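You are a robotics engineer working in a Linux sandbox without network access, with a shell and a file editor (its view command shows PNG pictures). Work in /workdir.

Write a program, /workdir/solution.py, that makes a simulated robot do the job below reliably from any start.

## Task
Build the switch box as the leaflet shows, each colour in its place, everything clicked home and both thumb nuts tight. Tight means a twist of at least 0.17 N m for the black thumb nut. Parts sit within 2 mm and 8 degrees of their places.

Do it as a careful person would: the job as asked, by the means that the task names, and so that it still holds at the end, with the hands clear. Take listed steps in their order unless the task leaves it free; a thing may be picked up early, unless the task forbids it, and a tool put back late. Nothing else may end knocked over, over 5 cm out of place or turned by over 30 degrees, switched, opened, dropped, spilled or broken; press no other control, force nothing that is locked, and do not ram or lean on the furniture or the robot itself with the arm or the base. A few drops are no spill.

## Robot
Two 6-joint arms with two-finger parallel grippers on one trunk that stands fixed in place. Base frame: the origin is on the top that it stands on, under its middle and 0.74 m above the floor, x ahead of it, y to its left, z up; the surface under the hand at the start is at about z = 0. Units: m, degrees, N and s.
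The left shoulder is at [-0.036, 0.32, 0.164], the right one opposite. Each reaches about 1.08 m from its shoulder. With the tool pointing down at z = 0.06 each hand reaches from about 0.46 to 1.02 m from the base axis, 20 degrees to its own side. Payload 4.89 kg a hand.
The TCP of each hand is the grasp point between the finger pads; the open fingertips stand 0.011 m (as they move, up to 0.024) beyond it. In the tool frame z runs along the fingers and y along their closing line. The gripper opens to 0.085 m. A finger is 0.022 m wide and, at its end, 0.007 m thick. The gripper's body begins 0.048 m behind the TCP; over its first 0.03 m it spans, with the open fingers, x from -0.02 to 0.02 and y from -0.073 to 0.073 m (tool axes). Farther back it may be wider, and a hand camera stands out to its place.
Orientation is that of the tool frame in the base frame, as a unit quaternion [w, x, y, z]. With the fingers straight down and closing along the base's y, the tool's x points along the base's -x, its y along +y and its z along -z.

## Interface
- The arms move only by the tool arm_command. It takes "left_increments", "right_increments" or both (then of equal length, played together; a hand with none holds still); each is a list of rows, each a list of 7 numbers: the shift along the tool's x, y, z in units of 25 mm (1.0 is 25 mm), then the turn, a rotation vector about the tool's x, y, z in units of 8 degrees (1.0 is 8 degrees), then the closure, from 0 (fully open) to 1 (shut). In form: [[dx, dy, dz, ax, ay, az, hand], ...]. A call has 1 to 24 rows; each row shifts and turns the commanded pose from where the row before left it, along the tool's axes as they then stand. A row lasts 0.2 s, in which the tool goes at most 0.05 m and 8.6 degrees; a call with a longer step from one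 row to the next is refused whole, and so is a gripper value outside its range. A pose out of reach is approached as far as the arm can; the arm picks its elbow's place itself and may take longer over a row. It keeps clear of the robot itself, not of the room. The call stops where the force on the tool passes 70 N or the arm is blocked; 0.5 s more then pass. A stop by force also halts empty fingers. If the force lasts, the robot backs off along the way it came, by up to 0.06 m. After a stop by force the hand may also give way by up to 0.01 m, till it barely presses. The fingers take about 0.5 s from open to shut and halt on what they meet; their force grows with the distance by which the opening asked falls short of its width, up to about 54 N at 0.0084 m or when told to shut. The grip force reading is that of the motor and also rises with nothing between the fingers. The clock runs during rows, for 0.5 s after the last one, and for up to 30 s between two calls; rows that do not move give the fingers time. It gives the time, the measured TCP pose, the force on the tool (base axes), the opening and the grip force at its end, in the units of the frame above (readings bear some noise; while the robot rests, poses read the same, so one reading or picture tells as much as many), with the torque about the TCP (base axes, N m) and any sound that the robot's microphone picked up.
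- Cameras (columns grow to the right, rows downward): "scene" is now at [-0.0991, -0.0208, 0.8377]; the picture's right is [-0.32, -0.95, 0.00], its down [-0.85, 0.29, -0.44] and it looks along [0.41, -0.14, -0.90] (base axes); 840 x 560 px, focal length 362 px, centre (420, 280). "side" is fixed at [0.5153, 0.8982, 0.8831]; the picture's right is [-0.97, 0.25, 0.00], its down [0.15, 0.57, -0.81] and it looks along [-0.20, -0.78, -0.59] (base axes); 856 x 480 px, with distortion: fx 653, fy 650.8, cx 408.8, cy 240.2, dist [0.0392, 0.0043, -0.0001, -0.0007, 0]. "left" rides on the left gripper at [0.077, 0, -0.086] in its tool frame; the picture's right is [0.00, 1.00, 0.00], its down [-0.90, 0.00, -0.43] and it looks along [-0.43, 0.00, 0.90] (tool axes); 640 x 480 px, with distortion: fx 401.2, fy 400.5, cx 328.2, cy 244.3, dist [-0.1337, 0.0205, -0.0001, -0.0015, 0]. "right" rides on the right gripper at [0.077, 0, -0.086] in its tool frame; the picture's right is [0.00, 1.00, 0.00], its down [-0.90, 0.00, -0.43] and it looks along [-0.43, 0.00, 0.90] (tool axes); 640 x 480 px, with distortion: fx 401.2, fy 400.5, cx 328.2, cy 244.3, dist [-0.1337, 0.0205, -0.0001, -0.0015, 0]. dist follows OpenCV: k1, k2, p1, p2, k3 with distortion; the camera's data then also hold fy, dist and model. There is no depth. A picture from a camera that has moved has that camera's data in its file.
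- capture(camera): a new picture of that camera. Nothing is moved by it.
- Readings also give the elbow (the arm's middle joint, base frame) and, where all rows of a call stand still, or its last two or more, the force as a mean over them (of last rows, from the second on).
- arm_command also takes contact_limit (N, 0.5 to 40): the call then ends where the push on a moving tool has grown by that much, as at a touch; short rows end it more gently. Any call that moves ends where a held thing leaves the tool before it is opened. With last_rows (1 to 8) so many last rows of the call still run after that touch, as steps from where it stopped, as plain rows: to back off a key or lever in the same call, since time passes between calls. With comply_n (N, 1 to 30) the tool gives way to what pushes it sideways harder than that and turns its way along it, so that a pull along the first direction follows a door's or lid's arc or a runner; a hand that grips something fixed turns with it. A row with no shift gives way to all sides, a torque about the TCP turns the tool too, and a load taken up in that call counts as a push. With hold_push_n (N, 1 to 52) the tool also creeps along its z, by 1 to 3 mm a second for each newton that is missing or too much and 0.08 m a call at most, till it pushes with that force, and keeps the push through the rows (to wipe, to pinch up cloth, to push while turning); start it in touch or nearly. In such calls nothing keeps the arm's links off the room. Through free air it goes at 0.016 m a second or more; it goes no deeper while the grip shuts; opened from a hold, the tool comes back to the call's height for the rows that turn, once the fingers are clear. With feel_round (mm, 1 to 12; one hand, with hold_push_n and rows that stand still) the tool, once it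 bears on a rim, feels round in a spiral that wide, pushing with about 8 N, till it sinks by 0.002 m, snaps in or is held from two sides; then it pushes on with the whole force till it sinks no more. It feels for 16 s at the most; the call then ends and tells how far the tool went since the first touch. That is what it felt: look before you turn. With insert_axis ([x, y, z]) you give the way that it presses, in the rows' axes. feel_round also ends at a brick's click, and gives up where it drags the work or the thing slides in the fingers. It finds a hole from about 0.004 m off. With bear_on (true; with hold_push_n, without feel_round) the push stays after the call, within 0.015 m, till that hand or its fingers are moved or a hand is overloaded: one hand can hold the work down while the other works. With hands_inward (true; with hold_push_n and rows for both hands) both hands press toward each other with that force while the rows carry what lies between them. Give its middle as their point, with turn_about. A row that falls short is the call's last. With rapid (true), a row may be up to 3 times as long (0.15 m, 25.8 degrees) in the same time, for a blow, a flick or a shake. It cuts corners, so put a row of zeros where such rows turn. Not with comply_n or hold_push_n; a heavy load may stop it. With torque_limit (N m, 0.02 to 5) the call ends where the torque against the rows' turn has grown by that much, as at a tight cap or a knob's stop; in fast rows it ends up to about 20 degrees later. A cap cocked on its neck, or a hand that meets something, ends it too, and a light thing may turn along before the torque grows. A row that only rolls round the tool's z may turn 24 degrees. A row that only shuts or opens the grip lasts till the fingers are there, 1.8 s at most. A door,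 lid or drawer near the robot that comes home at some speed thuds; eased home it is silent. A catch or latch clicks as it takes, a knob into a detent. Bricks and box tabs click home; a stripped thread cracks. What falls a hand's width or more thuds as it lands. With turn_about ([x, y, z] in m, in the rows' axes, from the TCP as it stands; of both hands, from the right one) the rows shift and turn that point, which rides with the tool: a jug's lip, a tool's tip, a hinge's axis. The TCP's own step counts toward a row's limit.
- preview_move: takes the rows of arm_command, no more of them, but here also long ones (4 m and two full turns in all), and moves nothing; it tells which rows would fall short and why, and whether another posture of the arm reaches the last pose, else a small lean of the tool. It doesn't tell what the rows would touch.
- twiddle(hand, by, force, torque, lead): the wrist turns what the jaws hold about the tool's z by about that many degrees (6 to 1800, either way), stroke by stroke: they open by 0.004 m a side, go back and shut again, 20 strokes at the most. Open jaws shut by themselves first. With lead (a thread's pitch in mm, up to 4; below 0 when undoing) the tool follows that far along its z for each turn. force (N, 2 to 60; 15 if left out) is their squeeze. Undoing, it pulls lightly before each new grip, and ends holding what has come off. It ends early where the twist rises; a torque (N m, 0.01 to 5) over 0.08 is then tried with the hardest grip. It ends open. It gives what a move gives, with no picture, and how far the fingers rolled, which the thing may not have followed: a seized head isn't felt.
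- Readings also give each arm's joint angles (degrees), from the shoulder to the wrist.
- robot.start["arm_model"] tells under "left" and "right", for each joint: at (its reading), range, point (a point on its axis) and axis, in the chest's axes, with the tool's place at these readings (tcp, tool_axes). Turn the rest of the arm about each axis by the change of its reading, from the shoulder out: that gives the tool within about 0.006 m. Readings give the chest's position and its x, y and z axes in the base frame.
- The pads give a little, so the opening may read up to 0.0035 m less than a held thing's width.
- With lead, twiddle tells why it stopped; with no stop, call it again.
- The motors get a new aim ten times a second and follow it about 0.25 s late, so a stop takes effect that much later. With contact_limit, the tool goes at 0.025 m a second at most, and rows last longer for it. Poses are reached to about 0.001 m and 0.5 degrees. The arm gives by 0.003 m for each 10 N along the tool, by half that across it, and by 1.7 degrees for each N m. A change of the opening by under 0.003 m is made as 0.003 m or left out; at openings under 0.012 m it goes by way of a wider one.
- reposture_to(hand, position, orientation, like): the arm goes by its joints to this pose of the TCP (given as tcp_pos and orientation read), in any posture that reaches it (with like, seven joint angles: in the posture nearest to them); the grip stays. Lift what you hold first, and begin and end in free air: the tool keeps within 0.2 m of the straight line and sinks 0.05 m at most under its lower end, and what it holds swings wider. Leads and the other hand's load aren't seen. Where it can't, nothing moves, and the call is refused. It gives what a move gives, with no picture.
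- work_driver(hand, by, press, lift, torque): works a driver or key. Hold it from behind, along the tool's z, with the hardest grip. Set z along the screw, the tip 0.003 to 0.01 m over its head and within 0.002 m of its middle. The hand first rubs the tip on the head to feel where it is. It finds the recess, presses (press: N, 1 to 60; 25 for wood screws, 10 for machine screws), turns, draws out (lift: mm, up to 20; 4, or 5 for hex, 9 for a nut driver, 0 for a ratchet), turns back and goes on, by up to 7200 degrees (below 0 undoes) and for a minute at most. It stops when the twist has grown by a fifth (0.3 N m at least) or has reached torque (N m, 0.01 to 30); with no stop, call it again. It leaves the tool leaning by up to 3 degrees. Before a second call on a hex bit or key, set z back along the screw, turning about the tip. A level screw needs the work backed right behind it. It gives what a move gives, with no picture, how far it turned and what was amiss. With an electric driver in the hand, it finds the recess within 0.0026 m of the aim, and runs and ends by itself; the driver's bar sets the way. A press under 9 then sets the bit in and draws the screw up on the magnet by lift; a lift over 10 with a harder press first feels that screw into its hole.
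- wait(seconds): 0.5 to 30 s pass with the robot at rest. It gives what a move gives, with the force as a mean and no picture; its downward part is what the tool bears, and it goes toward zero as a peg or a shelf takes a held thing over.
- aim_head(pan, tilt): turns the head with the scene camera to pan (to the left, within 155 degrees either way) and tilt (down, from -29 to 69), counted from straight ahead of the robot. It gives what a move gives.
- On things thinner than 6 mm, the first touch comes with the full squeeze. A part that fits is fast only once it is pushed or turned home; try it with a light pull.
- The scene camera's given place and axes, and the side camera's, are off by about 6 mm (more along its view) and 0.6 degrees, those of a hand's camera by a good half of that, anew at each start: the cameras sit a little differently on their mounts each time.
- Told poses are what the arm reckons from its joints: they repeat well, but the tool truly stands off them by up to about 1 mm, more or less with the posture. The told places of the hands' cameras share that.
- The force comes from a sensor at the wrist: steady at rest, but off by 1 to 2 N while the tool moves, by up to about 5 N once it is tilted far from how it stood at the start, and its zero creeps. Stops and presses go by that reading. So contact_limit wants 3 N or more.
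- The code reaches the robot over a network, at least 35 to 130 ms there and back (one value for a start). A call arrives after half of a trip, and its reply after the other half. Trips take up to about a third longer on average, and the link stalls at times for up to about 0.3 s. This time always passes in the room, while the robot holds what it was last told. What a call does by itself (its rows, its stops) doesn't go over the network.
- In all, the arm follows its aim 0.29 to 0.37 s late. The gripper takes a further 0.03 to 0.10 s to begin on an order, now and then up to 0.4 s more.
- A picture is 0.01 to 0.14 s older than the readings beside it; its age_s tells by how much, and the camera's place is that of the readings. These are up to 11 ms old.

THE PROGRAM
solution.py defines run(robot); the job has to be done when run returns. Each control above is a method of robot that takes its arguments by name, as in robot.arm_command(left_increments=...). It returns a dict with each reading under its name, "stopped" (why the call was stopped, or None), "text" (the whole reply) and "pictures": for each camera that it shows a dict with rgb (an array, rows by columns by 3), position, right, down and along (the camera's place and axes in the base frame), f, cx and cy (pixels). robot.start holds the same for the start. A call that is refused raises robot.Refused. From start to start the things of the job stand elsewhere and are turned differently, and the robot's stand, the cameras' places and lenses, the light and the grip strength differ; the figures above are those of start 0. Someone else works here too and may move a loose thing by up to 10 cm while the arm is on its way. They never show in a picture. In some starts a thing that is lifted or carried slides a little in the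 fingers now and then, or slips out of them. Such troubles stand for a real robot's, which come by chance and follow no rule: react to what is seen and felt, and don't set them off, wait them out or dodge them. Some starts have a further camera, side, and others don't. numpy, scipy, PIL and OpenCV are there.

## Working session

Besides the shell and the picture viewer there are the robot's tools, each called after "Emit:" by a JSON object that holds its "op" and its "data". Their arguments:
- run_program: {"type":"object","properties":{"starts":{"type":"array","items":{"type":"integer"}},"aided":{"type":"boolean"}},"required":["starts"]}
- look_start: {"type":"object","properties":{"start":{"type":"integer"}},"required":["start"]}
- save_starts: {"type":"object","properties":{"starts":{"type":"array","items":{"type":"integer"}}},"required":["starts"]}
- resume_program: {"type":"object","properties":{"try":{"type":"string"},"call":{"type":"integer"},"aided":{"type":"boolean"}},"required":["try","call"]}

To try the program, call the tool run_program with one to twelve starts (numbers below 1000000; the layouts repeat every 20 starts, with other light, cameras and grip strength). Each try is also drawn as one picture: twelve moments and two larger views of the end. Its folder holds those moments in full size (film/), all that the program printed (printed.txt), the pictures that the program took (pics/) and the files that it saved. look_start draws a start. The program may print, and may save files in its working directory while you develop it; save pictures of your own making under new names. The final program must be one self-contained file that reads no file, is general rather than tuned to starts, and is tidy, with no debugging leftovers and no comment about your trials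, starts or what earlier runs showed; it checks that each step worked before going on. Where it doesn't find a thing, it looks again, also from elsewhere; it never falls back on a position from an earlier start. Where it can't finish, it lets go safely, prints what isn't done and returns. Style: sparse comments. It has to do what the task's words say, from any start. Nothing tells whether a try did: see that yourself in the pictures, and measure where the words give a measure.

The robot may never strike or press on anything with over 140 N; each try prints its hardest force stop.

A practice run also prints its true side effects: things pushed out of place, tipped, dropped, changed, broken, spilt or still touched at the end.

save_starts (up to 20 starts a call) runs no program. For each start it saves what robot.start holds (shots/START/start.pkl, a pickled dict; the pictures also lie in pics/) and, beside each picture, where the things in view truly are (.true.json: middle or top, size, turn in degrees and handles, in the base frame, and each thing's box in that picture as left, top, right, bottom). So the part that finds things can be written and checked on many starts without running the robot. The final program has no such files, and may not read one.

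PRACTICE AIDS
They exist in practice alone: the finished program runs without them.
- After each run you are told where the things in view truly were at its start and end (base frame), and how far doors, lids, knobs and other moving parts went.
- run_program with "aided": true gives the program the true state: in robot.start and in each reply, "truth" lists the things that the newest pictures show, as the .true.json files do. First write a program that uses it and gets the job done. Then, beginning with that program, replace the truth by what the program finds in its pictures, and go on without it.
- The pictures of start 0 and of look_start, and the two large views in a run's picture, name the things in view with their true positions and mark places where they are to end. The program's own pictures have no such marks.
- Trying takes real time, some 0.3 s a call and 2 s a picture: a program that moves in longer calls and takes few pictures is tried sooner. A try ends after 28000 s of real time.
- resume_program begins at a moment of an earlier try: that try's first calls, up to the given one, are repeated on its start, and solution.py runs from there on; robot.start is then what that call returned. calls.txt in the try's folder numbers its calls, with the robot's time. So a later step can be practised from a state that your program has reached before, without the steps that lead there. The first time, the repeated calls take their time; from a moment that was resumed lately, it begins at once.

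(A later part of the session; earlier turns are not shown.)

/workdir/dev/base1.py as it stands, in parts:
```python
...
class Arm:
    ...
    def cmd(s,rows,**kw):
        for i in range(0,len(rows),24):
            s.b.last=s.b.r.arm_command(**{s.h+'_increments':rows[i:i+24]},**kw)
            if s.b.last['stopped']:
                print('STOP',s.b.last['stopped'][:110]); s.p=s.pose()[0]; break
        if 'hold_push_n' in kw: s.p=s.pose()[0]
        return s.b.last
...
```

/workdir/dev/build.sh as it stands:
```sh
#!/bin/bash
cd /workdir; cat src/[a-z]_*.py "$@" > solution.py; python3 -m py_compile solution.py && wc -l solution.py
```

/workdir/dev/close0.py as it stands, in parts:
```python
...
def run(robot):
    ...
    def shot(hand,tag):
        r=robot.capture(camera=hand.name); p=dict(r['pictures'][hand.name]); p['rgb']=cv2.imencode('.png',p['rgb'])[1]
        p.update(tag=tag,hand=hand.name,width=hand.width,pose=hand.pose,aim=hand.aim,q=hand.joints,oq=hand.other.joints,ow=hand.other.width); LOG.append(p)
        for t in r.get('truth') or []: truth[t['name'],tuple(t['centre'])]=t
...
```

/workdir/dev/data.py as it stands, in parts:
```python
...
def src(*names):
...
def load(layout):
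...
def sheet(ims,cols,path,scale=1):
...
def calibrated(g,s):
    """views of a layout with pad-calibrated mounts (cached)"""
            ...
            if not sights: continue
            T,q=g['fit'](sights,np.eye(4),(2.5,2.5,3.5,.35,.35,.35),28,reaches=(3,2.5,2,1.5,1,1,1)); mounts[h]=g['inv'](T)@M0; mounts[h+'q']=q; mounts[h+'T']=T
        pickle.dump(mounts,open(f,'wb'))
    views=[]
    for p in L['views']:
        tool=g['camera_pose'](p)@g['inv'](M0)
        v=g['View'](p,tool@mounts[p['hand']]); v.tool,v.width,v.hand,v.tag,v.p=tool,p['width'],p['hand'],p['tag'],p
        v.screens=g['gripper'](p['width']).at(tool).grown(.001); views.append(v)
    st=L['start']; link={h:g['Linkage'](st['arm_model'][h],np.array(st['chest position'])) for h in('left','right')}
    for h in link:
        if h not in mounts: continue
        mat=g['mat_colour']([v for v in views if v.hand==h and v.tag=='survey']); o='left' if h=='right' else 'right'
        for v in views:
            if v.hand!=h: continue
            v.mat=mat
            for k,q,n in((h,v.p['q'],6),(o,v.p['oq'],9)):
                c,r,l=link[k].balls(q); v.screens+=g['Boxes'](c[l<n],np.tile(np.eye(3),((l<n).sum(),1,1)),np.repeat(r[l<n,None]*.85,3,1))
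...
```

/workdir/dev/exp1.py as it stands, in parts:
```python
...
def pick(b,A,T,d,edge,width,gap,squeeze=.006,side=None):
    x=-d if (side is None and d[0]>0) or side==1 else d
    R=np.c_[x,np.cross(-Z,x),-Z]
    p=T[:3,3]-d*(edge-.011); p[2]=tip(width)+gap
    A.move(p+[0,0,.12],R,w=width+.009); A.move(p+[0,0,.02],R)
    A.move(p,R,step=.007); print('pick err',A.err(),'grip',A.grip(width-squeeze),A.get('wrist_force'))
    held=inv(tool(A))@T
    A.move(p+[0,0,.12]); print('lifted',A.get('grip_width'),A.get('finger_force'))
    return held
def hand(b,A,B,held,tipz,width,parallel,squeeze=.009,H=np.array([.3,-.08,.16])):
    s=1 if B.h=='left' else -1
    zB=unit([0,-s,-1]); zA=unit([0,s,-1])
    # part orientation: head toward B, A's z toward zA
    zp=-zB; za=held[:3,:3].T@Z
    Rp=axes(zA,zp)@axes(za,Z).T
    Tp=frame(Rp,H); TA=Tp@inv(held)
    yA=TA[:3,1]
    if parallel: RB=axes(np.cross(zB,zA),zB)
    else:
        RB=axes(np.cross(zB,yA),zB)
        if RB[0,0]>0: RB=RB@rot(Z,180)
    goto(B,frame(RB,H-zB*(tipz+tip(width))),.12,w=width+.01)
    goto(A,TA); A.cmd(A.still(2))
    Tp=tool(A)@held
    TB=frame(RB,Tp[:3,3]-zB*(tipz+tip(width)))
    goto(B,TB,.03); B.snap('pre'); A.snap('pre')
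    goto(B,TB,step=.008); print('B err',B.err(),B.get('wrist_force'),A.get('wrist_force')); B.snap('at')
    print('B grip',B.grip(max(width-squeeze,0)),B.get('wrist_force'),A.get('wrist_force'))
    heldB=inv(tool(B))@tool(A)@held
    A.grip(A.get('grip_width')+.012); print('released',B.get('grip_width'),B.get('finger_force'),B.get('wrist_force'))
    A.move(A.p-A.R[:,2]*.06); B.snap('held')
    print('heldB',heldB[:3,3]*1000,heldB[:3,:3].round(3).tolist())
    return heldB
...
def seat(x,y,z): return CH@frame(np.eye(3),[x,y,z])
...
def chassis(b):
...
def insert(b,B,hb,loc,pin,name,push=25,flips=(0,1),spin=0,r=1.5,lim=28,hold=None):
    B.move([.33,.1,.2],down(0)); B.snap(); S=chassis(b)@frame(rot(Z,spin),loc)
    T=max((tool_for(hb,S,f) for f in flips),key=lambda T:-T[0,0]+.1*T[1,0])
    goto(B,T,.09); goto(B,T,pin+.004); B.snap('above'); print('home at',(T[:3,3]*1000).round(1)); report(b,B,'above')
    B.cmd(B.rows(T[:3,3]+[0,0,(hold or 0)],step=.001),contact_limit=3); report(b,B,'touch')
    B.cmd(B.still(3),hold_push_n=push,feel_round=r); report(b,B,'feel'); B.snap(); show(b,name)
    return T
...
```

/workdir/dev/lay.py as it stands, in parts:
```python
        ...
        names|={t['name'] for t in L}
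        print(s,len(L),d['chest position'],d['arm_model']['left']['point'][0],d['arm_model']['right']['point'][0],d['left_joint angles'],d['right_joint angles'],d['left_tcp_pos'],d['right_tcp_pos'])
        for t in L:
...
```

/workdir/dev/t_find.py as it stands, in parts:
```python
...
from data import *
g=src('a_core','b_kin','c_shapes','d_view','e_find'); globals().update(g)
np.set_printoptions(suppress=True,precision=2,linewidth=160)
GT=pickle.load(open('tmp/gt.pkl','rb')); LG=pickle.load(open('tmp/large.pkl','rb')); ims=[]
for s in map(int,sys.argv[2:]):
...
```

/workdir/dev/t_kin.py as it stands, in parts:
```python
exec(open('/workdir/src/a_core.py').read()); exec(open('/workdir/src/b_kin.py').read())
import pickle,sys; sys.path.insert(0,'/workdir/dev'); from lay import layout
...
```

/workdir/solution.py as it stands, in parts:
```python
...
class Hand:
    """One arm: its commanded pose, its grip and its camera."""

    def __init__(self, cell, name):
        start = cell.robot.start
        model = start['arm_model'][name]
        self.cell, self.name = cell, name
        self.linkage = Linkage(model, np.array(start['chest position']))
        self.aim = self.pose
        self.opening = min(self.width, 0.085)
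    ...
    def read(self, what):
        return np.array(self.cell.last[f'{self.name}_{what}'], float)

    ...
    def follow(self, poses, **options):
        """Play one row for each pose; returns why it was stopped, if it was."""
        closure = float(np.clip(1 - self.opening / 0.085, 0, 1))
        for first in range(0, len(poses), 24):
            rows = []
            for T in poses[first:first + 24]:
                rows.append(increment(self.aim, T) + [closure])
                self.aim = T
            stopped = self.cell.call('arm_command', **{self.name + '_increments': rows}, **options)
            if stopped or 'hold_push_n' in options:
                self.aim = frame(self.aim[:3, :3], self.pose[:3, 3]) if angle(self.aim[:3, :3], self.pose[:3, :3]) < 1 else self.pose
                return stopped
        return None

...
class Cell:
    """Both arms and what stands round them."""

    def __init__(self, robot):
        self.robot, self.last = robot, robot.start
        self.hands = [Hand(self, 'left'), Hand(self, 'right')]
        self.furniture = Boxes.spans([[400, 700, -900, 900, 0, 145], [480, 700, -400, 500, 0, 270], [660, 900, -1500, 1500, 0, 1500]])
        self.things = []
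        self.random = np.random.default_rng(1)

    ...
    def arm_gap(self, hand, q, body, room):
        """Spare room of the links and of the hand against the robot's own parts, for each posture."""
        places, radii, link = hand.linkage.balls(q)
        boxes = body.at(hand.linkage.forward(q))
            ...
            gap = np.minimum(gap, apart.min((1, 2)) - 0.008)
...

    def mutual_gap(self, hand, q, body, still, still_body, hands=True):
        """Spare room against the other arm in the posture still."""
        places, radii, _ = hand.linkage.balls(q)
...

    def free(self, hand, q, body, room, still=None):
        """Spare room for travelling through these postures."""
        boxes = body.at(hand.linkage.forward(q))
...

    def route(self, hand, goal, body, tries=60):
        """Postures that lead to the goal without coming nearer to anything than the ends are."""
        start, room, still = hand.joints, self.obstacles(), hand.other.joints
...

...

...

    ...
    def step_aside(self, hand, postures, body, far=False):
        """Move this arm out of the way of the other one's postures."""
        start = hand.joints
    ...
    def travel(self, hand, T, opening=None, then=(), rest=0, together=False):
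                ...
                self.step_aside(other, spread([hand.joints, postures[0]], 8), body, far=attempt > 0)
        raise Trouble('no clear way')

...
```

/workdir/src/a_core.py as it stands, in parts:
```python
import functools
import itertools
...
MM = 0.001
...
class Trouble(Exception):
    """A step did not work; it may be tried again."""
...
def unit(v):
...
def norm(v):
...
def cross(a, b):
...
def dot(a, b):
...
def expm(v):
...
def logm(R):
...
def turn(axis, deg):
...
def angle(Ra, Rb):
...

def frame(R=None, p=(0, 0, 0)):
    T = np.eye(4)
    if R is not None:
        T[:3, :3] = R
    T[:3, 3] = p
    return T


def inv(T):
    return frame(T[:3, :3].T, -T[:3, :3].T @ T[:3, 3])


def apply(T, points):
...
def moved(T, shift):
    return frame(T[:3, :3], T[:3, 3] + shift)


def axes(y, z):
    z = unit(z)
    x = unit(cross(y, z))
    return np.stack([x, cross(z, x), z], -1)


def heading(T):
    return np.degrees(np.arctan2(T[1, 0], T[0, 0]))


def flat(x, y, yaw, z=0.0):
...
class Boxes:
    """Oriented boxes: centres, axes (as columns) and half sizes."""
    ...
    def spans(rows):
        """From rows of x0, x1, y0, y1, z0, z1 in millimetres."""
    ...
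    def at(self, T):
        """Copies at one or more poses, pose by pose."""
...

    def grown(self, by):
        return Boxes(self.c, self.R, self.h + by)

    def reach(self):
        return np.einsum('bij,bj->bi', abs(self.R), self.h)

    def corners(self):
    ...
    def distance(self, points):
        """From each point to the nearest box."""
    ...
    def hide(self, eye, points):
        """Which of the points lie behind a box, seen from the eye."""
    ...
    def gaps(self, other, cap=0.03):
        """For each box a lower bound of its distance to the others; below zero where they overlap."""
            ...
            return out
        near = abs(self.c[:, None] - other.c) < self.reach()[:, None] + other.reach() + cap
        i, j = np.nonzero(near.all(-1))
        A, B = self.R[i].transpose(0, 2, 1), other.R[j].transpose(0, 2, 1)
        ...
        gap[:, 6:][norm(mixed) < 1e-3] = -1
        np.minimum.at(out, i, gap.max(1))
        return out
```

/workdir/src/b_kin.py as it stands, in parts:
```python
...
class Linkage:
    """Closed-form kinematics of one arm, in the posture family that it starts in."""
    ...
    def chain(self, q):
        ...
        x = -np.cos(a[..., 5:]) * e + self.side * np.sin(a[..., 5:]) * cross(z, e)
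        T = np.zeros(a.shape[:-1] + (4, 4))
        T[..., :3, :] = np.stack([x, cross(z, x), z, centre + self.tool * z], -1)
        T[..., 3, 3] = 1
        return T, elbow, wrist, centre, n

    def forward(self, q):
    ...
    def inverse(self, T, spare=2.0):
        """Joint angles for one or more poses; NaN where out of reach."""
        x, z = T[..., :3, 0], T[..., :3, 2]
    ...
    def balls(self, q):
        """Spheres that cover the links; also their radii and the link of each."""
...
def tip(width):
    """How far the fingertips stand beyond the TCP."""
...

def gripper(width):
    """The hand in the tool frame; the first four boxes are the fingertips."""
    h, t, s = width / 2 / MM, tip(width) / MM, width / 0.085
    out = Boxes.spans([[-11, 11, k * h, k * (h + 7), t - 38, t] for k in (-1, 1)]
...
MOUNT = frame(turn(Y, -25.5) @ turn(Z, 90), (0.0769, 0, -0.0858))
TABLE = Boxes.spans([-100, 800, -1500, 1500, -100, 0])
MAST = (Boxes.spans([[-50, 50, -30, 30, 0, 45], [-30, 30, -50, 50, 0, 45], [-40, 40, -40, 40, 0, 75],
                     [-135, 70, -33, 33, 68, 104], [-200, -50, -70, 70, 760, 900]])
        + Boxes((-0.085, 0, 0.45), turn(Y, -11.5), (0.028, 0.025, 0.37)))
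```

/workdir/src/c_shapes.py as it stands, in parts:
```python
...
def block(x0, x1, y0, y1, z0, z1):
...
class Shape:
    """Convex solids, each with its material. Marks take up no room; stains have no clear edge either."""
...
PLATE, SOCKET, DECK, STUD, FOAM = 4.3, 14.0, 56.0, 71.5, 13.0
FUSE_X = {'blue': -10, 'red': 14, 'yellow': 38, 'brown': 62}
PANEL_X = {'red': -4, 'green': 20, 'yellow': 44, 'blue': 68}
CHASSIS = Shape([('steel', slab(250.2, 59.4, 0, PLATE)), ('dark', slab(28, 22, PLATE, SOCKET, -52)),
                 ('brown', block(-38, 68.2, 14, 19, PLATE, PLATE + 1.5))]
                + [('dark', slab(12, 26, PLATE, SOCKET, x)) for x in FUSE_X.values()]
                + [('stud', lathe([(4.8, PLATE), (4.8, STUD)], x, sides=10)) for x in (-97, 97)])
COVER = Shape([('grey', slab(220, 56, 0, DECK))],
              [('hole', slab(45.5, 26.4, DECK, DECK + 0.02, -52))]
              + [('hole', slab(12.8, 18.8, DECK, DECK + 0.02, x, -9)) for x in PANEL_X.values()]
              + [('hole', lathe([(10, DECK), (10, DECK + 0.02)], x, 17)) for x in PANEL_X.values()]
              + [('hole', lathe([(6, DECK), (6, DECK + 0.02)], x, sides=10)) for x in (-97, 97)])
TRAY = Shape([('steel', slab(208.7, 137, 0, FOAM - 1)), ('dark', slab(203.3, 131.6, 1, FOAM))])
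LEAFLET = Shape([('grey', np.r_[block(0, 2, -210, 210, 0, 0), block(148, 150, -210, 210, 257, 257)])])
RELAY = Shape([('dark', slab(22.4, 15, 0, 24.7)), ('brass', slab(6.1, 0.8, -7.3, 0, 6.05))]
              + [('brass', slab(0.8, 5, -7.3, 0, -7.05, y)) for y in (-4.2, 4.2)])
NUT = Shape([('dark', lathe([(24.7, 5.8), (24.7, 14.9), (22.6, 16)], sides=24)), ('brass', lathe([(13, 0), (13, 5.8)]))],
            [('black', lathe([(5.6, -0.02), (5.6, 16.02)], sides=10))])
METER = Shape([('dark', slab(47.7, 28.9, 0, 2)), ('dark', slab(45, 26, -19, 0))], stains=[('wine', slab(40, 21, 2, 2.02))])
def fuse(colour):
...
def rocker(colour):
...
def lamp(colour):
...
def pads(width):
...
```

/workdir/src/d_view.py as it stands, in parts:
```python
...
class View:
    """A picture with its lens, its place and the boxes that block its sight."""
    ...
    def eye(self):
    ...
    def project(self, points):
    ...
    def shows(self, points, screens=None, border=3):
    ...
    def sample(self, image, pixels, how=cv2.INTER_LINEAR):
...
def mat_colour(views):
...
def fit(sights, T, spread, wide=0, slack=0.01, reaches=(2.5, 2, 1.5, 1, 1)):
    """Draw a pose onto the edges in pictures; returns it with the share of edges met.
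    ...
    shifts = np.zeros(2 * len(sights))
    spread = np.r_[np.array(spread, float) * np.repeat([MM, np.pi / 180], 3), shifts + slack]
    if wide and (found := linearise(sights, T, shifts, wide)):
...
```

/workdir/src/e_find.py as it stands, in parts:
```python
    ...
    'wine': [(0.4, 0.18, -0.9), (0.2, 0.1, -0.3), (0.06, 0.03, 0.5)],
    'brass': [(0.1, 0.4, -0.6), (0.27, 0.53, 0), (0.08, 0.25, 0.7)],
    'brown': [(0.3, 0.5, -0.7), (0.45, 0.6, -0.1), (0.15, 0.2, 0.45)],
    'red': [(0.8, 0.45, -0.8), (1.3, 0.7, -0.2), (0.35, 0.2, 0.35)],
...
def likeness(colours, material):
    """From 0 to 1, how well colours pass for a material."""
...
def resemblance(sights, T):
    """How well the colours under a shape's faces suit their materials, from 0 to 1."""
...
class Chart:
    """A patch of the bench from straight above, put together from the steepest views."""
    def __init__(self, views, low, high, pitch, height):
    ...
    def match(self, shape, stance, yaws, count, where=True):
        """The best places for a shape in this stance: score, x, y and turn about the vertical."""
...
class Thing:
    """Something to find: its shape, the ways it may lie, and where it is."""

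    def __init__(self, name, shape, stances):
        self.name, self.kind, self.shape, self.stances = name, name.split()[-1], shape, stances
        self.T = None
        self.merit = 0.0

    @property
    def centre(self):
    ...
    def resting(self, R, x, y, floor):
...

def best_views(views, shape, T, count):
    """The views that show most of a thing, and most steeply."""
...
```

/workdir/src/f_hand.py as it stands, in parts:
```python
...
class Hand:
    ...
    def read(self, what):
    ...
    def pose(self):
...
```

View /workdir/tmp/m.png

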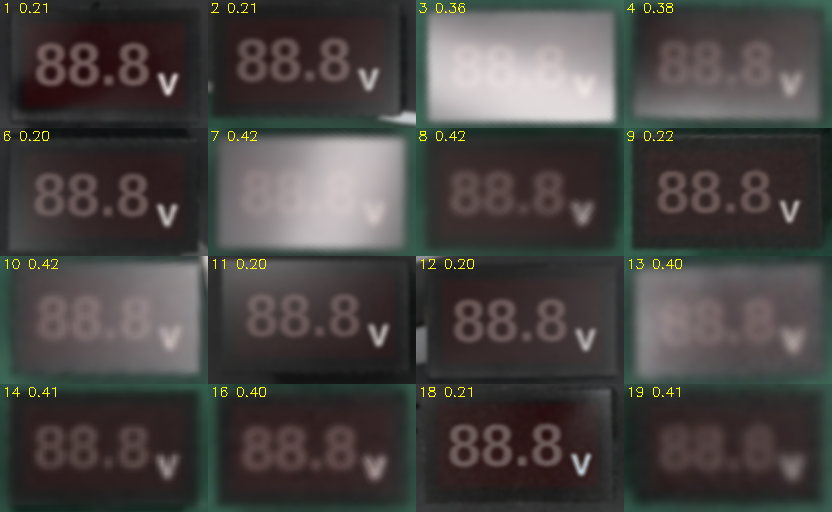

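```bash
cd /workdir; python3 - <<'E'
import re
def sub(path, old, new, n=1):
    s=open(path).read(); assert s.count(old)>=1, (path, old); open(path,'w').write(s.replace(old,new,n))
sub('src/a_core.py','''def frame(R=None, p=(0, 0, 0)):
    T = np.eye(4)
    if R is not None:
        T[:3, :3] = R
    T[:3, 3] = p
    return T


def inv(T):
    return frame(T[:3, :3].T, -T[:3, :3].T @ T[:3, 3])
''','''def frame(R=np.eye(3), p=(0, 0, 0)):
    T = np.zeros((*max(np.shape(R)[:-2], np.shape(p)[:-1]), 4, 4))
    T[..., :3, :3], T[..., :3, 3], T[..., 3, 3] = R, p, 1
    return T


def inv(T):
    return np.linalg.inv(T)
''')
sub('src/a_core.py','''    return frame(T[:3, :3], T[:3, 3] + shift)
''','''    return frame(T[..., :3, :3], T[..., :3, 3] + shift)


def backed(T, by):
    return moved(T, -by * T[..., :3, 2])
''')
sub('src/a_core.py','''    x = unit(cross(y, z))
    return np.stack([x, cross(z, x), z], -1)
''','''    x = unit(cross(y, z))
    return np.stack([x, cross(z, x), z + 0 * x], -1)


def slant(a, b):
    return np.degrees(np.arccos(np.clip(dot(a, b), -1, 1)))
''')
sub('src/a_core.py','''    def grown(self, by):
        return Boxes(self.c, self.R, self.h + by)
''','''    def grown(self, by):
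        return Boxes(self.c, self.R, self.h + by)

    def widened(self, by):
        return self.grown(by * (abs(self.R[:, 2]) < 0.9))
''')
sub('src/a_core.py','''        np.minimum.at(out, i, gap.max(1))
        return out
''','''        np.minimum.at(out, i, gap.max(1))
        return out

    def room(self, poses, others, cap=0.03):
        """The smallest gap to the others at each of the poses."""
        return self.at(poses).gaps(others, cap).reshape(-1, len(self)).min(1)
''')
sub('src/a_core.py','''        near = abs(self.c[:, None] - other.c) < self.reach()[:, None] + other.reach() + cap
''','''        reach = self.reach() + cap
        other = other[((other.c + other.reach() > (self.c - reach).min(0)) & (other.c - other.reach() < (self.c + reach).max(0))).all(1)]
        near = abs(self.c[:, None] - other.c) < reach[:, None] + other.reach()
''')
sub('src/b_kin.py','''        T = np.zeros(a.shape[:-1] + (4, 4))
        T[..., :3, :] = np.stack([x, cross(z, x), z, centre + self.tool * z], -1)
        T[..., 3, 3] = 1
        return T, elbow''','''        return frame(np.stack([x, cross(z, x), z], -1), centre + self.tool * z), elbow''')
sub('src/b_kin.py','''def gripper(width):
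    """The hand in the tool frame; the first four boxes are the fingertips."""
    h, t''','''@functools.lru_cache(256)
def gripper(width):
    """The hand in the tool frame; the first four boxes are the fingertips."""
    h, t''')
sub('src/d_view.py','''np.repeat([MM, np.pi / 180], 3), shifts + slack]''','''np.repeat([MM, np.pi / 180], 3), np.repeat(shifts[::2] + slack, 2)]''')
sub('src/e_find.py','''    'brass': [(0.1, 0.4, -0.6), (0.27, 0.53, 0), (0.08, 0.25, 0.7)],
''','''    'brass': [(0.1, 0.4, -0.6), (0.27, 0.53, 0), (0.2, 0.72, 0.2), (0.08, 0.25, 0.7)],
    'carton': [(0.15, 0.4, -0.8), (0.3, 0.55, 0), (0.2, 0.38, 0.4)],
''')
sub('src/e_find.py','''    def __init__(self, name, shape, stances):
        self.name, self.kind, self.shape, self.stances = name, name.split()[-1], shape, stances
        self.T = None
        self.merit = 0.0
''','''    def __init__(self, name, shape, stances=(), seat=(0, 0, 0)):
        self.name, self.kind, self.shape, self.stances = name, name.split()[-1], shape, stances
        self.seat = frame(p=np.array(seat) * MM)
        self.round = self.kind in ('nut', 'lamp')
        self.T = self.grip = None
        self.placed = False
''')
s=open('src/e_find.py').read()
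a=s.index('def best_views'); 
s=s[:a]+'''LEVEL, LOOSE, FIXED = (2.5, 2.5, 0.5, 1, 1, 8), (2.5, 2.5, 3, 7, 7, 8), (6, 6, 1, 0.2, 0.2, 3)


def best_views(views, shape, T, count, clutter):
    """The views that show most of a thing, and most steeply."""
    corners = apply(T, shape.boxes.corners().reshape(-1, 3))
    rated = []
    for view in views:
        way = view.eye - corners.mean(0)
        rated.append(view.shows(corners).mean() ** 3 * unit(way)[2] ** 2 / norm(way))
    return [(views[k], shape, np.eye(4), views[k].screens + clutter) for k in np.argsort(rated)[::-1][:count] if rated[k] > 0.15 * max(rated)]


def refine(views, shape, T, spread, clutter=Boxes(), slack=0.8):
    """Fit a rough pose; returns its merit and the pose."""
    sights = best_views(views, shape, T, 3, clutter)
    if not sights:
        return 0.0, T
    wide = int(2 + 0.4 * spread[0] * 2.2 / norm(sights[0][0].eye - T[:3, 3]))
    T, share = fit(sights, T, spread, wide, slack, (2.5, 1.5, 1, 1))
    return share * resemblance(sights, T), T


def find_large(shape, views, height, yaws, low=(0, -0.7), high=(0.7, 0.7), z=0.0, pattern=None, clutter=Boxes()):
    """Merit and pose of a thing that stands level; its pattern lies at that height."""
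    chart, pattern = Chart(views, low, high, 0.004, height + z), pattern or shape
    found = [refine(views, shape, flat(x, y, yaw + half, z) @ frame(p=-pattern.middle * [1, 1, 0]), FIXED, clutter)
             for _, x, y, yaw in chart.match(pattern, np.eye(3), yaws, 3) for half in ((0, 180) if len(yaws) > 30 else (0,))]
    return max(found, key=lambda f: f[0], default=(0.0, None))


def over(stand, points, margin=0.0):
    local = (np.asarray(points)[..., :2] - stand.T[:2, 3]) @ stand.T[:2, :2]
    return (abs(local) < stand.shape.size[:2] / 2 + margin).all(-1)


def top(stand):
    return stand.T[2, 3] + {'tray': FOAM, 'chassis': PLATE, 'cover': DECK}[stand.kind] * MM


def floor(stands, points, margin=0.0):
    return np.max([over(stand, points, margin) * top(stand) for stand in stands] + [np.zeros(np.shape(points)[:-1])], 0)


def guesses(thing, stands, R, x, y):
    """The ways a part may rest at this spot, each with how far it may be off."""
    spot = np.array([x, y, 0])
    low = float(floor(stands, spot, -0.003))
    for height in {low, float(floor(stands, spot, 0.003))}:
        yield thing.resting(R, x, y, height), LEVEL
    for stand in stands:
        if over(stand, spot, -0.003):
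            if stand.kind == 'chassis':
                yield from ((thing.resting(R, x, y, z * MM), LOOSE) for z in (PLATE + 2, SOCKET))
            elif R[2, 2] > 0.9 and thing.kind in ('fuse', 'rocker', 'relay'):
                yield thing.resting(R, x, y, top(stand) - 0.0065), (2.5, 2.5, 2, 3, 3, 8)
        elif over(stand, spot, thing.shape.radius) and top(stand) < low + 0.02:
            local = apply(inv(stand.T), spot) * [1, 1, 0]
            half = stand.shape.size * [0.5, 0.5, 0] - [0.003, 0.003, 0]
            away = stand.T[:3, :3] @ (local - np.clip(local, -half, half))
            yield from ((thing.resting(turn(cross(Z, away), lean) @ R, x, y, low), LOOSE) for lean in (15, 30))


def candidates(thing, views, chart, stands, where, count, least=0.0):
    """Fitted poses of a part with their merits."""
    spots = [(score * weight, weight, turn(Z, yaw) @ stance, x, y) for stance, yaws, weight in thing.stances if weight >= least
             for score, x, y, yaw in chart.match(thing.shape, stance, yaws, count, where)]
    spots.sort(key=lambda spot: -spot[0])
    found = []
    for score, weight, R, x, y in spots[:count]:
        if score > 0.3 * spots[0][0]:
            for T, spread in guesses(thing, stands, R, x, y):
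                merit, T = refine(views, thing.shape, T, spread)
                found.append((merit * weight * (0.93 if spread is LOOSE else 1), T))
    return found


def reads_upright(views, T):
    """Above zero if the meter's face reads 88.8 V from this side, below zero if from the other."""
    text = np.zeros((64, 160), np.float32)
    for x, y in itertools.product((27, 59, 107), (21, 42)):
        cv2.ellipse(text, (x, y), (11, 10), 0, 0, 360, 1.0, 5)
    cv2.polylines(text, [np.array([(135, 39), (144, 59), (153, 39)])], False, 3.0, 4)
    grid = np.dstack([*np.meshgrid(np.linspace(-20, 20, 160), np.linspace(8, -8, 64)), np.full((64, 160), 2)]) * MM

    def detail(image):
        return unit((cv2.GaussianBlur(image, (0, 0), 3) - cv2.GaussianBlur(image, (0, 0), 12)).ravel())

    faces = [view.sample(view.colour, view.project(apply(T, grid))).sum(-1) for view in views if view.shows(apply(T, grid[::9, ::9])).all()]
    return sum(detail(face) @ (detail(text) - detail(text)[::-1]) for face in faces)


def make_parts():
    """The small parts in the leaflet's order, with the ways they may lie and their seats."""
    full, half = range(0, 360, 15), range(0, 180, 15)
    up, down, deck = np.eye(3), turn(X, 180), PLATE + DECK
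    flanks = [(turn(X, 88), full, 0.8), (turn(X, -88), full, 0.8)]
    fuses = [Thing(f'{c} fuse', fuse(c), [(turn(Y, -87), full, 1), (up, half, 0.9), flanks[0]], (x, 0, SOCKET)) for c, x in FUSE_X.items()]
    relay = Thing('relay', RELAY, [(turn(X, 90), full, 1), (turn(X, -90), full, 0.97), (turn(Y, 90), full, 0.8),
                                   (turn(Y, -90), full, 0.8), (down, full, 0.8), (up, half, 0.7)], (-52, 0, SOCKET))
    nuts = [Thing(f'{k} nut', NUT, [(up, [0], 1), (down, [0], 0.97), (turn(X, 90), full, 0.8)], (x, 0, deck))
            for k, x in (('first', -97), ('second', 97))]
    meter = Thing('meter', METER, [(up, range(0, 180, 10), 1), (down, half, 0.7), *flanks], (-52, 0, deck))
    rockers = [Thing(f'{c} rocker', rocker(c), [(turn(Y, -84), full, 1), (turn(Y, 84), full, 0.97), (up, full, 0.9), *flanks], (x, -9, deck))
               for c, x in PANEL_X.items()]
    lamps = [Thing(f'{c} lamp', lamp(c), [(turn(Y, -84), full, 1), (up, [0], 0.8)], (x, 17, deck)) for c, x in PANEL_X.items()]
    return [*fuses, relay, *nuts, meter, *rockers, *lamps]
'''
open('src/e_find.py','w').write(s)
E
cat > tmp/t.py <<'E'
import sys,time; sys.path.insert(0,'dev')
from data import *
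g=src('a_core','b_kin','c_shapes','d_view','e_find'); globals().update(g)
GT=pickle.load(open('tmp/gt.pkl','rb')); LG=pickle.load(open('tmp/large.pkl','rb')); ims=[]
for s in range(20):
    L,V,m=calibrated(g,s); V=[v for v in V if v.tag=='survey']
    r=[[round(reads_upright([v],T),2) for v,*_ in best_views(V,METER,T,3,Boxes())] for n,T,*_ in GT[s] if 'volt' in n]
    low=Chart(V,(.3,-.8),(.9,.7),.005,0.); high=Chart(V,(.3,-.8),(.9,.7),.005,.07)
    clear=ndimage.binary_opening(low.clear>.4,np.ones((3,3)))
    wall=np.percentile((clear*low.points[...,0]).max(0),90)
    c=ndimage.binary_opening(ndimage.binary_closing((likeness(high.colour,'carton')>.15)&high.seen,np.ones((3,3))),np.ones((5,5)))&~clear
    im=np.clip(high.colour*120,0,255).astype(np.uint8); im[c&~ndimage.binary_erosion(c)]=(255,0,255); im[clear&~ndimage.binary_erosion(clear)]=(255,255,0); im[int((wall-.3)/.005)]=(255,0,0)
    im=np.ascontiguousarray(im[::-1,::-1]); cv2.putText(im,str(s),(2,12),0,.45,(255,255,255),1); ims.append(im); print(s,r,round(wall,3))
sheet(ims,4,'tmp/m.png',1.3)
E
OMP_NUM_THREADS=1 python3 tmp/t.py
```

```text
0 [[np.float64(0.68), np.float64(0.12), np.float64(0.19)]] 0.73
1 [[np.float64(0.67), np.float64(0.39), np.float64(0.67)]] 0.68
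2 [[np.float64(0.28), np.float64(0.54), np.float64(0.56)]] 0.72
3 [[np.float64(0.32), np.float64(0.63), np.float64(0.24)]] 0.73
4 [[np.float64(0.6), np.float64(0.49), np.float64(0.6)]] 0.73
5 [[np.float64(-0.06), np.float64(-0.08), np.float64(-0.1)]] 0.73
6 [[np.float64(0.58), np.float64(0.65), np.float64(0.7)]] 0.735
7 [[np.float64(0.38), np.float64(0.55), np.float64(0.52)]] 0.73
8 [[np.float64(0.63), np.float64(0.62), np.float64(0.64)]] 0.73
9 [[np.float64(0.66), np.float64(0.61), np.float64(0.64)]] 0.73
10 [[np.float64(0.63), np.float64(0.52), np.float64(0.29)]] 0.73
11 [[np.float64(0.68), np.float64(0.31), np.float64(0.57)]] 0.73
12 [[np.float64(0.53), np.float64(0.64), np.float64(0.69)]] 0.73
13 [[np.float64(0.67), np.float64(0.55), np.float64(0.63)]] 0.68
14 [[np.float64(0.69), np.float64(0.42), np.float64(0.7)]] 0.73
15 [[np.float64(0.48), np.float64(-0.07), np.float64(0.57)]] 0.735
16 [[np.float64(0.64), np.float64(0.71), np.float64(0.62)]] 0.73
17 [[np.float64(0.5), np.float64(0.15), np.float64(0.59)]] 0.68
18 [[np.float64(0.53), np.float64(0.47), np.float64(0.61)]] 0.73
19 [[np.float64(0.61), np.float64(0.52), np.float64(0.02)]] 0.73
```

View /workdir/tmp/m.png

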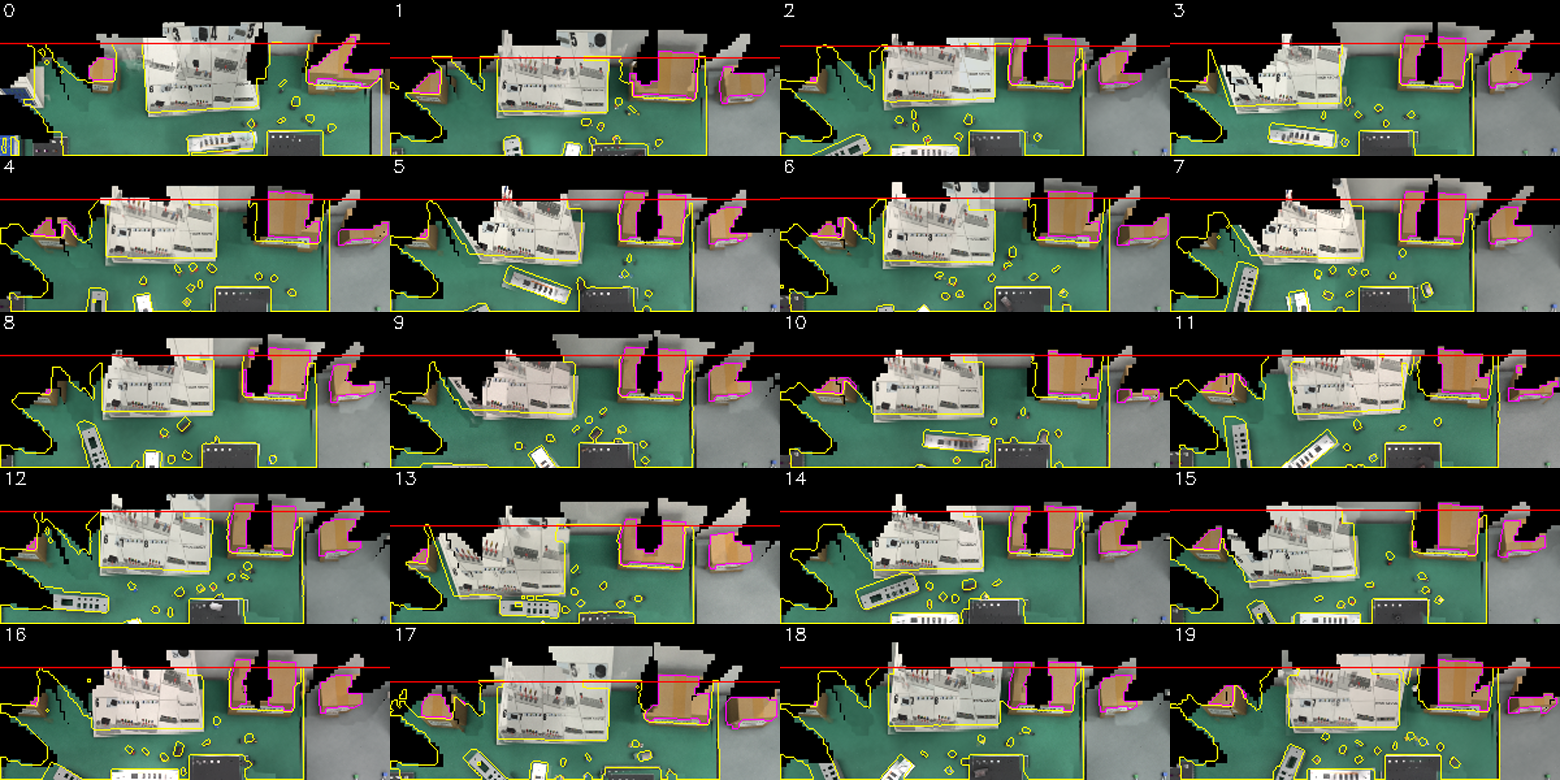

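```bash
cd /workdir; sed -i "/^    'carton':/d" src/e_find.py
cat > src/f_hand.py <<'E'


# ---------------------------------------------------------------- moving

class Hand:
    """One arm: its commanded pose, its grip and its camera."""

    def __init__(self, cell, name):
        start = cell.robot.start
        self.cell, self.name = cell, name
        self.linkage = Linkage(start['arm_model'][name], np.array(start['chest position']))
        self.aim = self.pose
        self.opening = min(self.width, 0.085)
        self.load, self.span = None, 0.0
        self.mount, self.mat = MOUNT, None

    def read(self, what):
        return np.array(self.cell.last[f'{self.name}_{what}'], float)

    @property
    def pose(self):
        return frame(Rotation.from_quat(np.roll(self.read('orientation'), -1)).as_matrix(), self.read('tcp_pos'))

    @property
    def width(self):
        return float(self.read('grip_width'))

    @property
    def force(self):
        return self.read('wrist_force')

    @property
    def joints(self):
        return self.read('joint angles')[[0, 1, 3, 4, 5, 6]]

    @property
    def other(self):
        return next(hand for hand in self.cell.hands if hand is not self)

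    def body(self):
        own = gripper(self.width)
        return own + self.load.shape.boxes.at(self.load.grip) if self.load else own

    def take(self, thing, T):
        """Count the thing at T as held by this hand."""
        self.other.load = None if self.other.load is thing else self.other.load
        self.load, self.span, thing.grip = thing, self.width, inv(self.pose) @ T

    def leave(self):
        """Count the load as standing where it is now."""
        if self.load:
            self.load.T, self.load.grip, self.load = self.pose @ self.load.grip, None, None

    def follow(self, poses, **options):
        """Play one row for each pose; returns why it was stopped, if it was."""
        closure = float(np.clip(1 - self.opening / 0.085, 0, 1))
        for first in range(0, len(poses), 24):
            rows = []
            for T in poses[first:first + 24]:
                rows.append(increment(self.aim, T) + [closure])
                self.aim = T
            stopped = self.cell.call('arm_command', **{self.name + '_increments': rows}, **options)
            if stopped or 'hold_push_n' in options:
                self.aim = self.pose
            for hand in self.cell.hands:
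                if hand.load and hand.width < 0.35 * hand.span:
                    hand.leave()
                    raise Trouble('it slipped out of the fingers')
            if stopped:
                return stopped
        return None

    def line(self, T, step=0.04, rest=0, **options):
        return self.follow(between(self.aim, T, step) + [T] * rest, **options)

    def rise(self, by, step=0.04, **options):
        return self.line(moved(self.aim, by * Z), step, **options)

    def rest(self, rows=2, **options):
        return self.follow([self.aim] * rows, **options)

    def settle(self, T, **options):
        """Go to T, counting from where the hand is measured to be."""
        self.aim = self.pose
        return self.line(T, **options)

    def grip(self, opening):
        self.opening = opening
        self.rest(1)
        return self.width

    def screens(self, q, width):
        """The parts of the robot that may block this hand's camera."""
        out = gripper(width).grown(0.001).at(self.linkage.forward(q)) + self.other.body().at(self.other.pose) + MAST[3:]
        for hand, posture, links in ((self, q, 6), (self.other, self.other.joints, 9)):
            places, radii, link = hand.linkage.balls(posture)
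            out += Boxes(places, np.tile(np.eye(3), (len(radii), 1, 1)), np.outer(radii, [0.85] * 3))[link < links]
        return out

    def picture(self):
        self.cell.call('capture', camera=self.name)
        view = View(self.cell.last['pictures'][self.name], self.pose @ self.mount)
        view.tool, view.width = self.pose, self.width
        own = gripper(self.width).grown(0.001).at(self.pose)
        view.screens = own + self.screens(self.joints, self.width)[len(own):]
        view.mat = view.mat if self.mat is None else self.mat
        return view

    def calibrate(self, views):
        """Find how the camera sits on its mount from the fingertips in its pictures."""
        sights = []
        for view in views:
            h, t = view.width / 2 / MM, tip(view.width) / MM
            knuckles = Boxes.spans([[-13, 8, k * (h + 0.6), k * (h + 20), t - 50, t - 36] for k in (-1, 1)])
            view.T = MOUNT
            sights.append((view, pads(view.width), np.eye(4), gripper(view.width)[4:].grown(-0.002) + knuckles))
        best = 0.0
        for shift in 0.0015 * np.r_[[0 * X], np.eye(3), -np.eye(3)]:
            T, share = fit(sights, frame(p=shift), (2.5, 2.5, 3.5, 0.35, 0.35, 0.35), 28, reaches=(3, 2.5, 2, 1.5, 1, 1, 1))
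            if share > best:
                best, self.mount = share, inv(T) @ MOUNT
            if best > 0.75:
                break
        self.mat = mat_colour(views)
        for view in views:
            view.T, view.mat = view.tool @ self.mount, self.mat
        return best


def increment(Ta, Tb):
    step = inv(Ta) @ Tb
    return [float(v) for v in (*step[:3, 3] / 0.025, *np.degrees(logm(step[:3, :3])) / 8)]


def between(Ta, Tb, step=0.04):
    spin = logm(Ta[:3, :3].T @ Tb[:3, :3])
    shift = Tb[:3, 3] - Ta[:3, 3]
    n = max(1, int(np.ceil(max(norm(shift) / step, np.degrees(norm(spin)) / 8) - 1e-6)))
    return [frame(Ta[:3, :3] @ expm(spin * k / n), Ta[:3, 3] + shift * k / n) for k in range(1, n + 1)]


def strung(corners, step):
    return np.concatenate([np.linspace(a, b, int(abs(b - a).max() / step) + 2) for a, b in zip(corners, corners[1:])])


def effort(q, start):
    return norm((q - start) * [1.5, 1.5, 1, 0.7, 0.7, 0.4])


class Cell:
    """Both arms and what stands round them."""

    def __init__(self, robot):
        self.robot, self.last = robot, robot.start
        self.hands = [Hand(self, 'left'), Hand(self, 'right')]
        self.furniture = Boxes.spans([[400, 700, -900, 900, 0, 145], [480, 700, -400, 900, 0, 270], [660, 900, -1500, 1500, 0, 1500]])
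        self.things = []
        self.random = np.random.default_rng(1)
        self.snaps = 0

    def call(self, name, **arguments):
        reply = getattr(self.robot, name)(**arguments)
        self.last = {**self.last, **reply}
        self.snaps += any(word in line for line in reply['text'].splitlines() if line.startswith('heard') for word in ('snap', 'click'))
        return reply.get('stopped')

    def clutter(self, *skip):
        """The boxes of all things that are not in a hand."""
        return sum((t.shape.boxes.at(t.T) for t in self.things if t.T is not None and t.grip is None and t not in skip), Boxes())

    def obstacles(self, *skip):
        return self.furniture + self.clutter(*skip)

    def arm_gap(self, hand, q, body, room):
        """Spare room of the links and of the hand against the robot's own parts, for each posture."""
        places, radii, link = hand.linkage.balls(q)
        T = hand.linkage.forward(q)
        tall = room[room.c[:, 2] + room.reach()[:, 2] > 0.04] + BLANKET + MAST
        gap = (tall.distance(places[:, link > 2]) - radii[link > 2]).min(1) - 0.012
        gap = np.minimum(gap, body.room(T, MAST) - 0.008)
        for near, far in ((link < 4, link > 5), (link == 5, link == 8)):
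            apart = norm(places[:, near, None] - places[:, None, far]) - radii[near, None] - radii[far]
            gap = np.minimum(gap, apart.min((1, 2)) - 0.008)
        local = (places[:, link < 6] - T[:, None, :3, 3]) @ T[:, :3, :3]
        return np.minimum(gap, (body.distance(local) - radii[link < 6]).min(1) - 0.01)

    def mutual_gap(self, hand, q, body, still, still_body, hands=True):
        """Spare room against the other arm in the posture still."""
        places, radii, _ = hand.linkage.balls(q)
        theirs = hand.other.linkage.balls(still)[0]
        their_boxes = still_body.at(hand.other.linkage.forward(still))
        T = hand.linkage.forward(q)
        local = (theirs - T[:, None, :3, 3]) @ T[:, :3, :3]
        gap = (norm(places[:, :, None] - theirs) - radii[:, None] - radii).min((1, 2)) - 0.025
        gap = np.minimum(gap, (their_boxes.distance(places) - radii).min(1) - 0.015)
        gap = np.minimum(gap, (body.distance(local) - radii).min(1) - 0.015)
        return np.minimum(gap, body.room(T, their_boxes) - 0.012) if hands else gap

    def free(self, hand, q, body, room, still=None):
        """Spare room for travelling through these postures."""
        gap = np.minimum(body.room(hand.linkage.forward(q), room + BLANKET) - 0.012, self.arm_gap(hand, q, body, room))
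        return gap if still is None else np.minimum(gap, self.mutual_gap(hand, q, body, still, hand.other.body()))

    def route(self, hand, goal, body, tries=60):
        """Postures that lead to the goal without coming nearer to anything than the ends are."""
        start, room, still = hand.joints, self.obstacles(), hand.other.joints
        ends = np.minimum(self.free(hand, np.array([start, goal]), body, room, still), 0) - 0.001

        def passable(corners):
            for step in (12, 2):
                q = strung(corners, step)
                fade = [np.clip(1.5 - abs(q - end).max(1) / 10, 0, 1) for end in (start, goal)]
                if (self.free(hand, q, body, room, still) < np.minimum(ends[0] * fade[0], ends[1] * fade[1])).any():
                    return False
            return True

        def raised(q, up, back=0.0):
            return hand.linkage.inverse(moved(backed(hand.linkage.forward(q), back), up * Z))

        def options():
            yield from ([], [raised((start + goal) / 2, 0.05)], [raised(start, 0, 0.05), raised(goal, 0, 0.05)],
                        [raised((start + goal) / 2, 0.15)], [raised(start, 0.08, 0.04), raised(goal, 0.08, 0.04)])
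            for k in range(tries):
                spots = np.array([(start + goal) / 2] if k % 2 else [start, goal])
                spots += self.random.normal(size=spots.shape) * [1, 1, 1, 1, 0.5, 1.5] * (10 + k / 3) - [0, 10, 0, 0, 0, 0]
                yield list(raised(spots, 0))

        return next(([*vias, goal] for vias in options() if np.isfinite(vias).all() and passable([start, *vias, goal])), None)

    def drive(self, hand, corners, rest=0):
        """Follow a path of postures with rows of the longest allowed length; tells whether the hand got there."""
        path = hand.linkage.forward(strung([hand.joints, *corners], 0.25))
        rows, last = [], hand.aim
        for before, now in zip(path, path[1:]):
            if norm(now[:3, 3] - last[:3, 3]) > 0.047 or angle(now[:3, :3], last[:3, :3]) > 8.3:
                rows.append(before)
                last = before
        hand.follow(rows + [path[-1]] * (1 + rest))
        if norm(hand.pose[:3, 3] - hand.aim[:3, 3]) > 0.002 or angle(hand.pose[:3, :3], hand.aim[:3, :3]) > 1:
            hand.rest()
            hand.aim = hand.pose
        return norm(hand.pose[:3, 3] - path[-1, :3, 3]) < 0.005 and angle(hand.pose[:3, :3], path[-1, :3, :3]) < 2

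    def step_aside(self, hand, postures, body, needs=(0.05, 0.01, -0.005)):
        """Move this arm out of the way of the other one's postures."""
        start = hand.joints
        spots = [np.array([swing, lean, bend, lean + bend, 90, np.clip(start[5], -150, 150)])
                 for swing in (-70, -45, -20, 5, 30) for lean, bend in ((-12, 104), (-35, 108), (-55, 100))]
        spots.sort(key=lambda q: effort(q, start))
        gaps = [self.mutual_gap(hand.other, postures, body, q, hand.body(), False).min() for q in spots]
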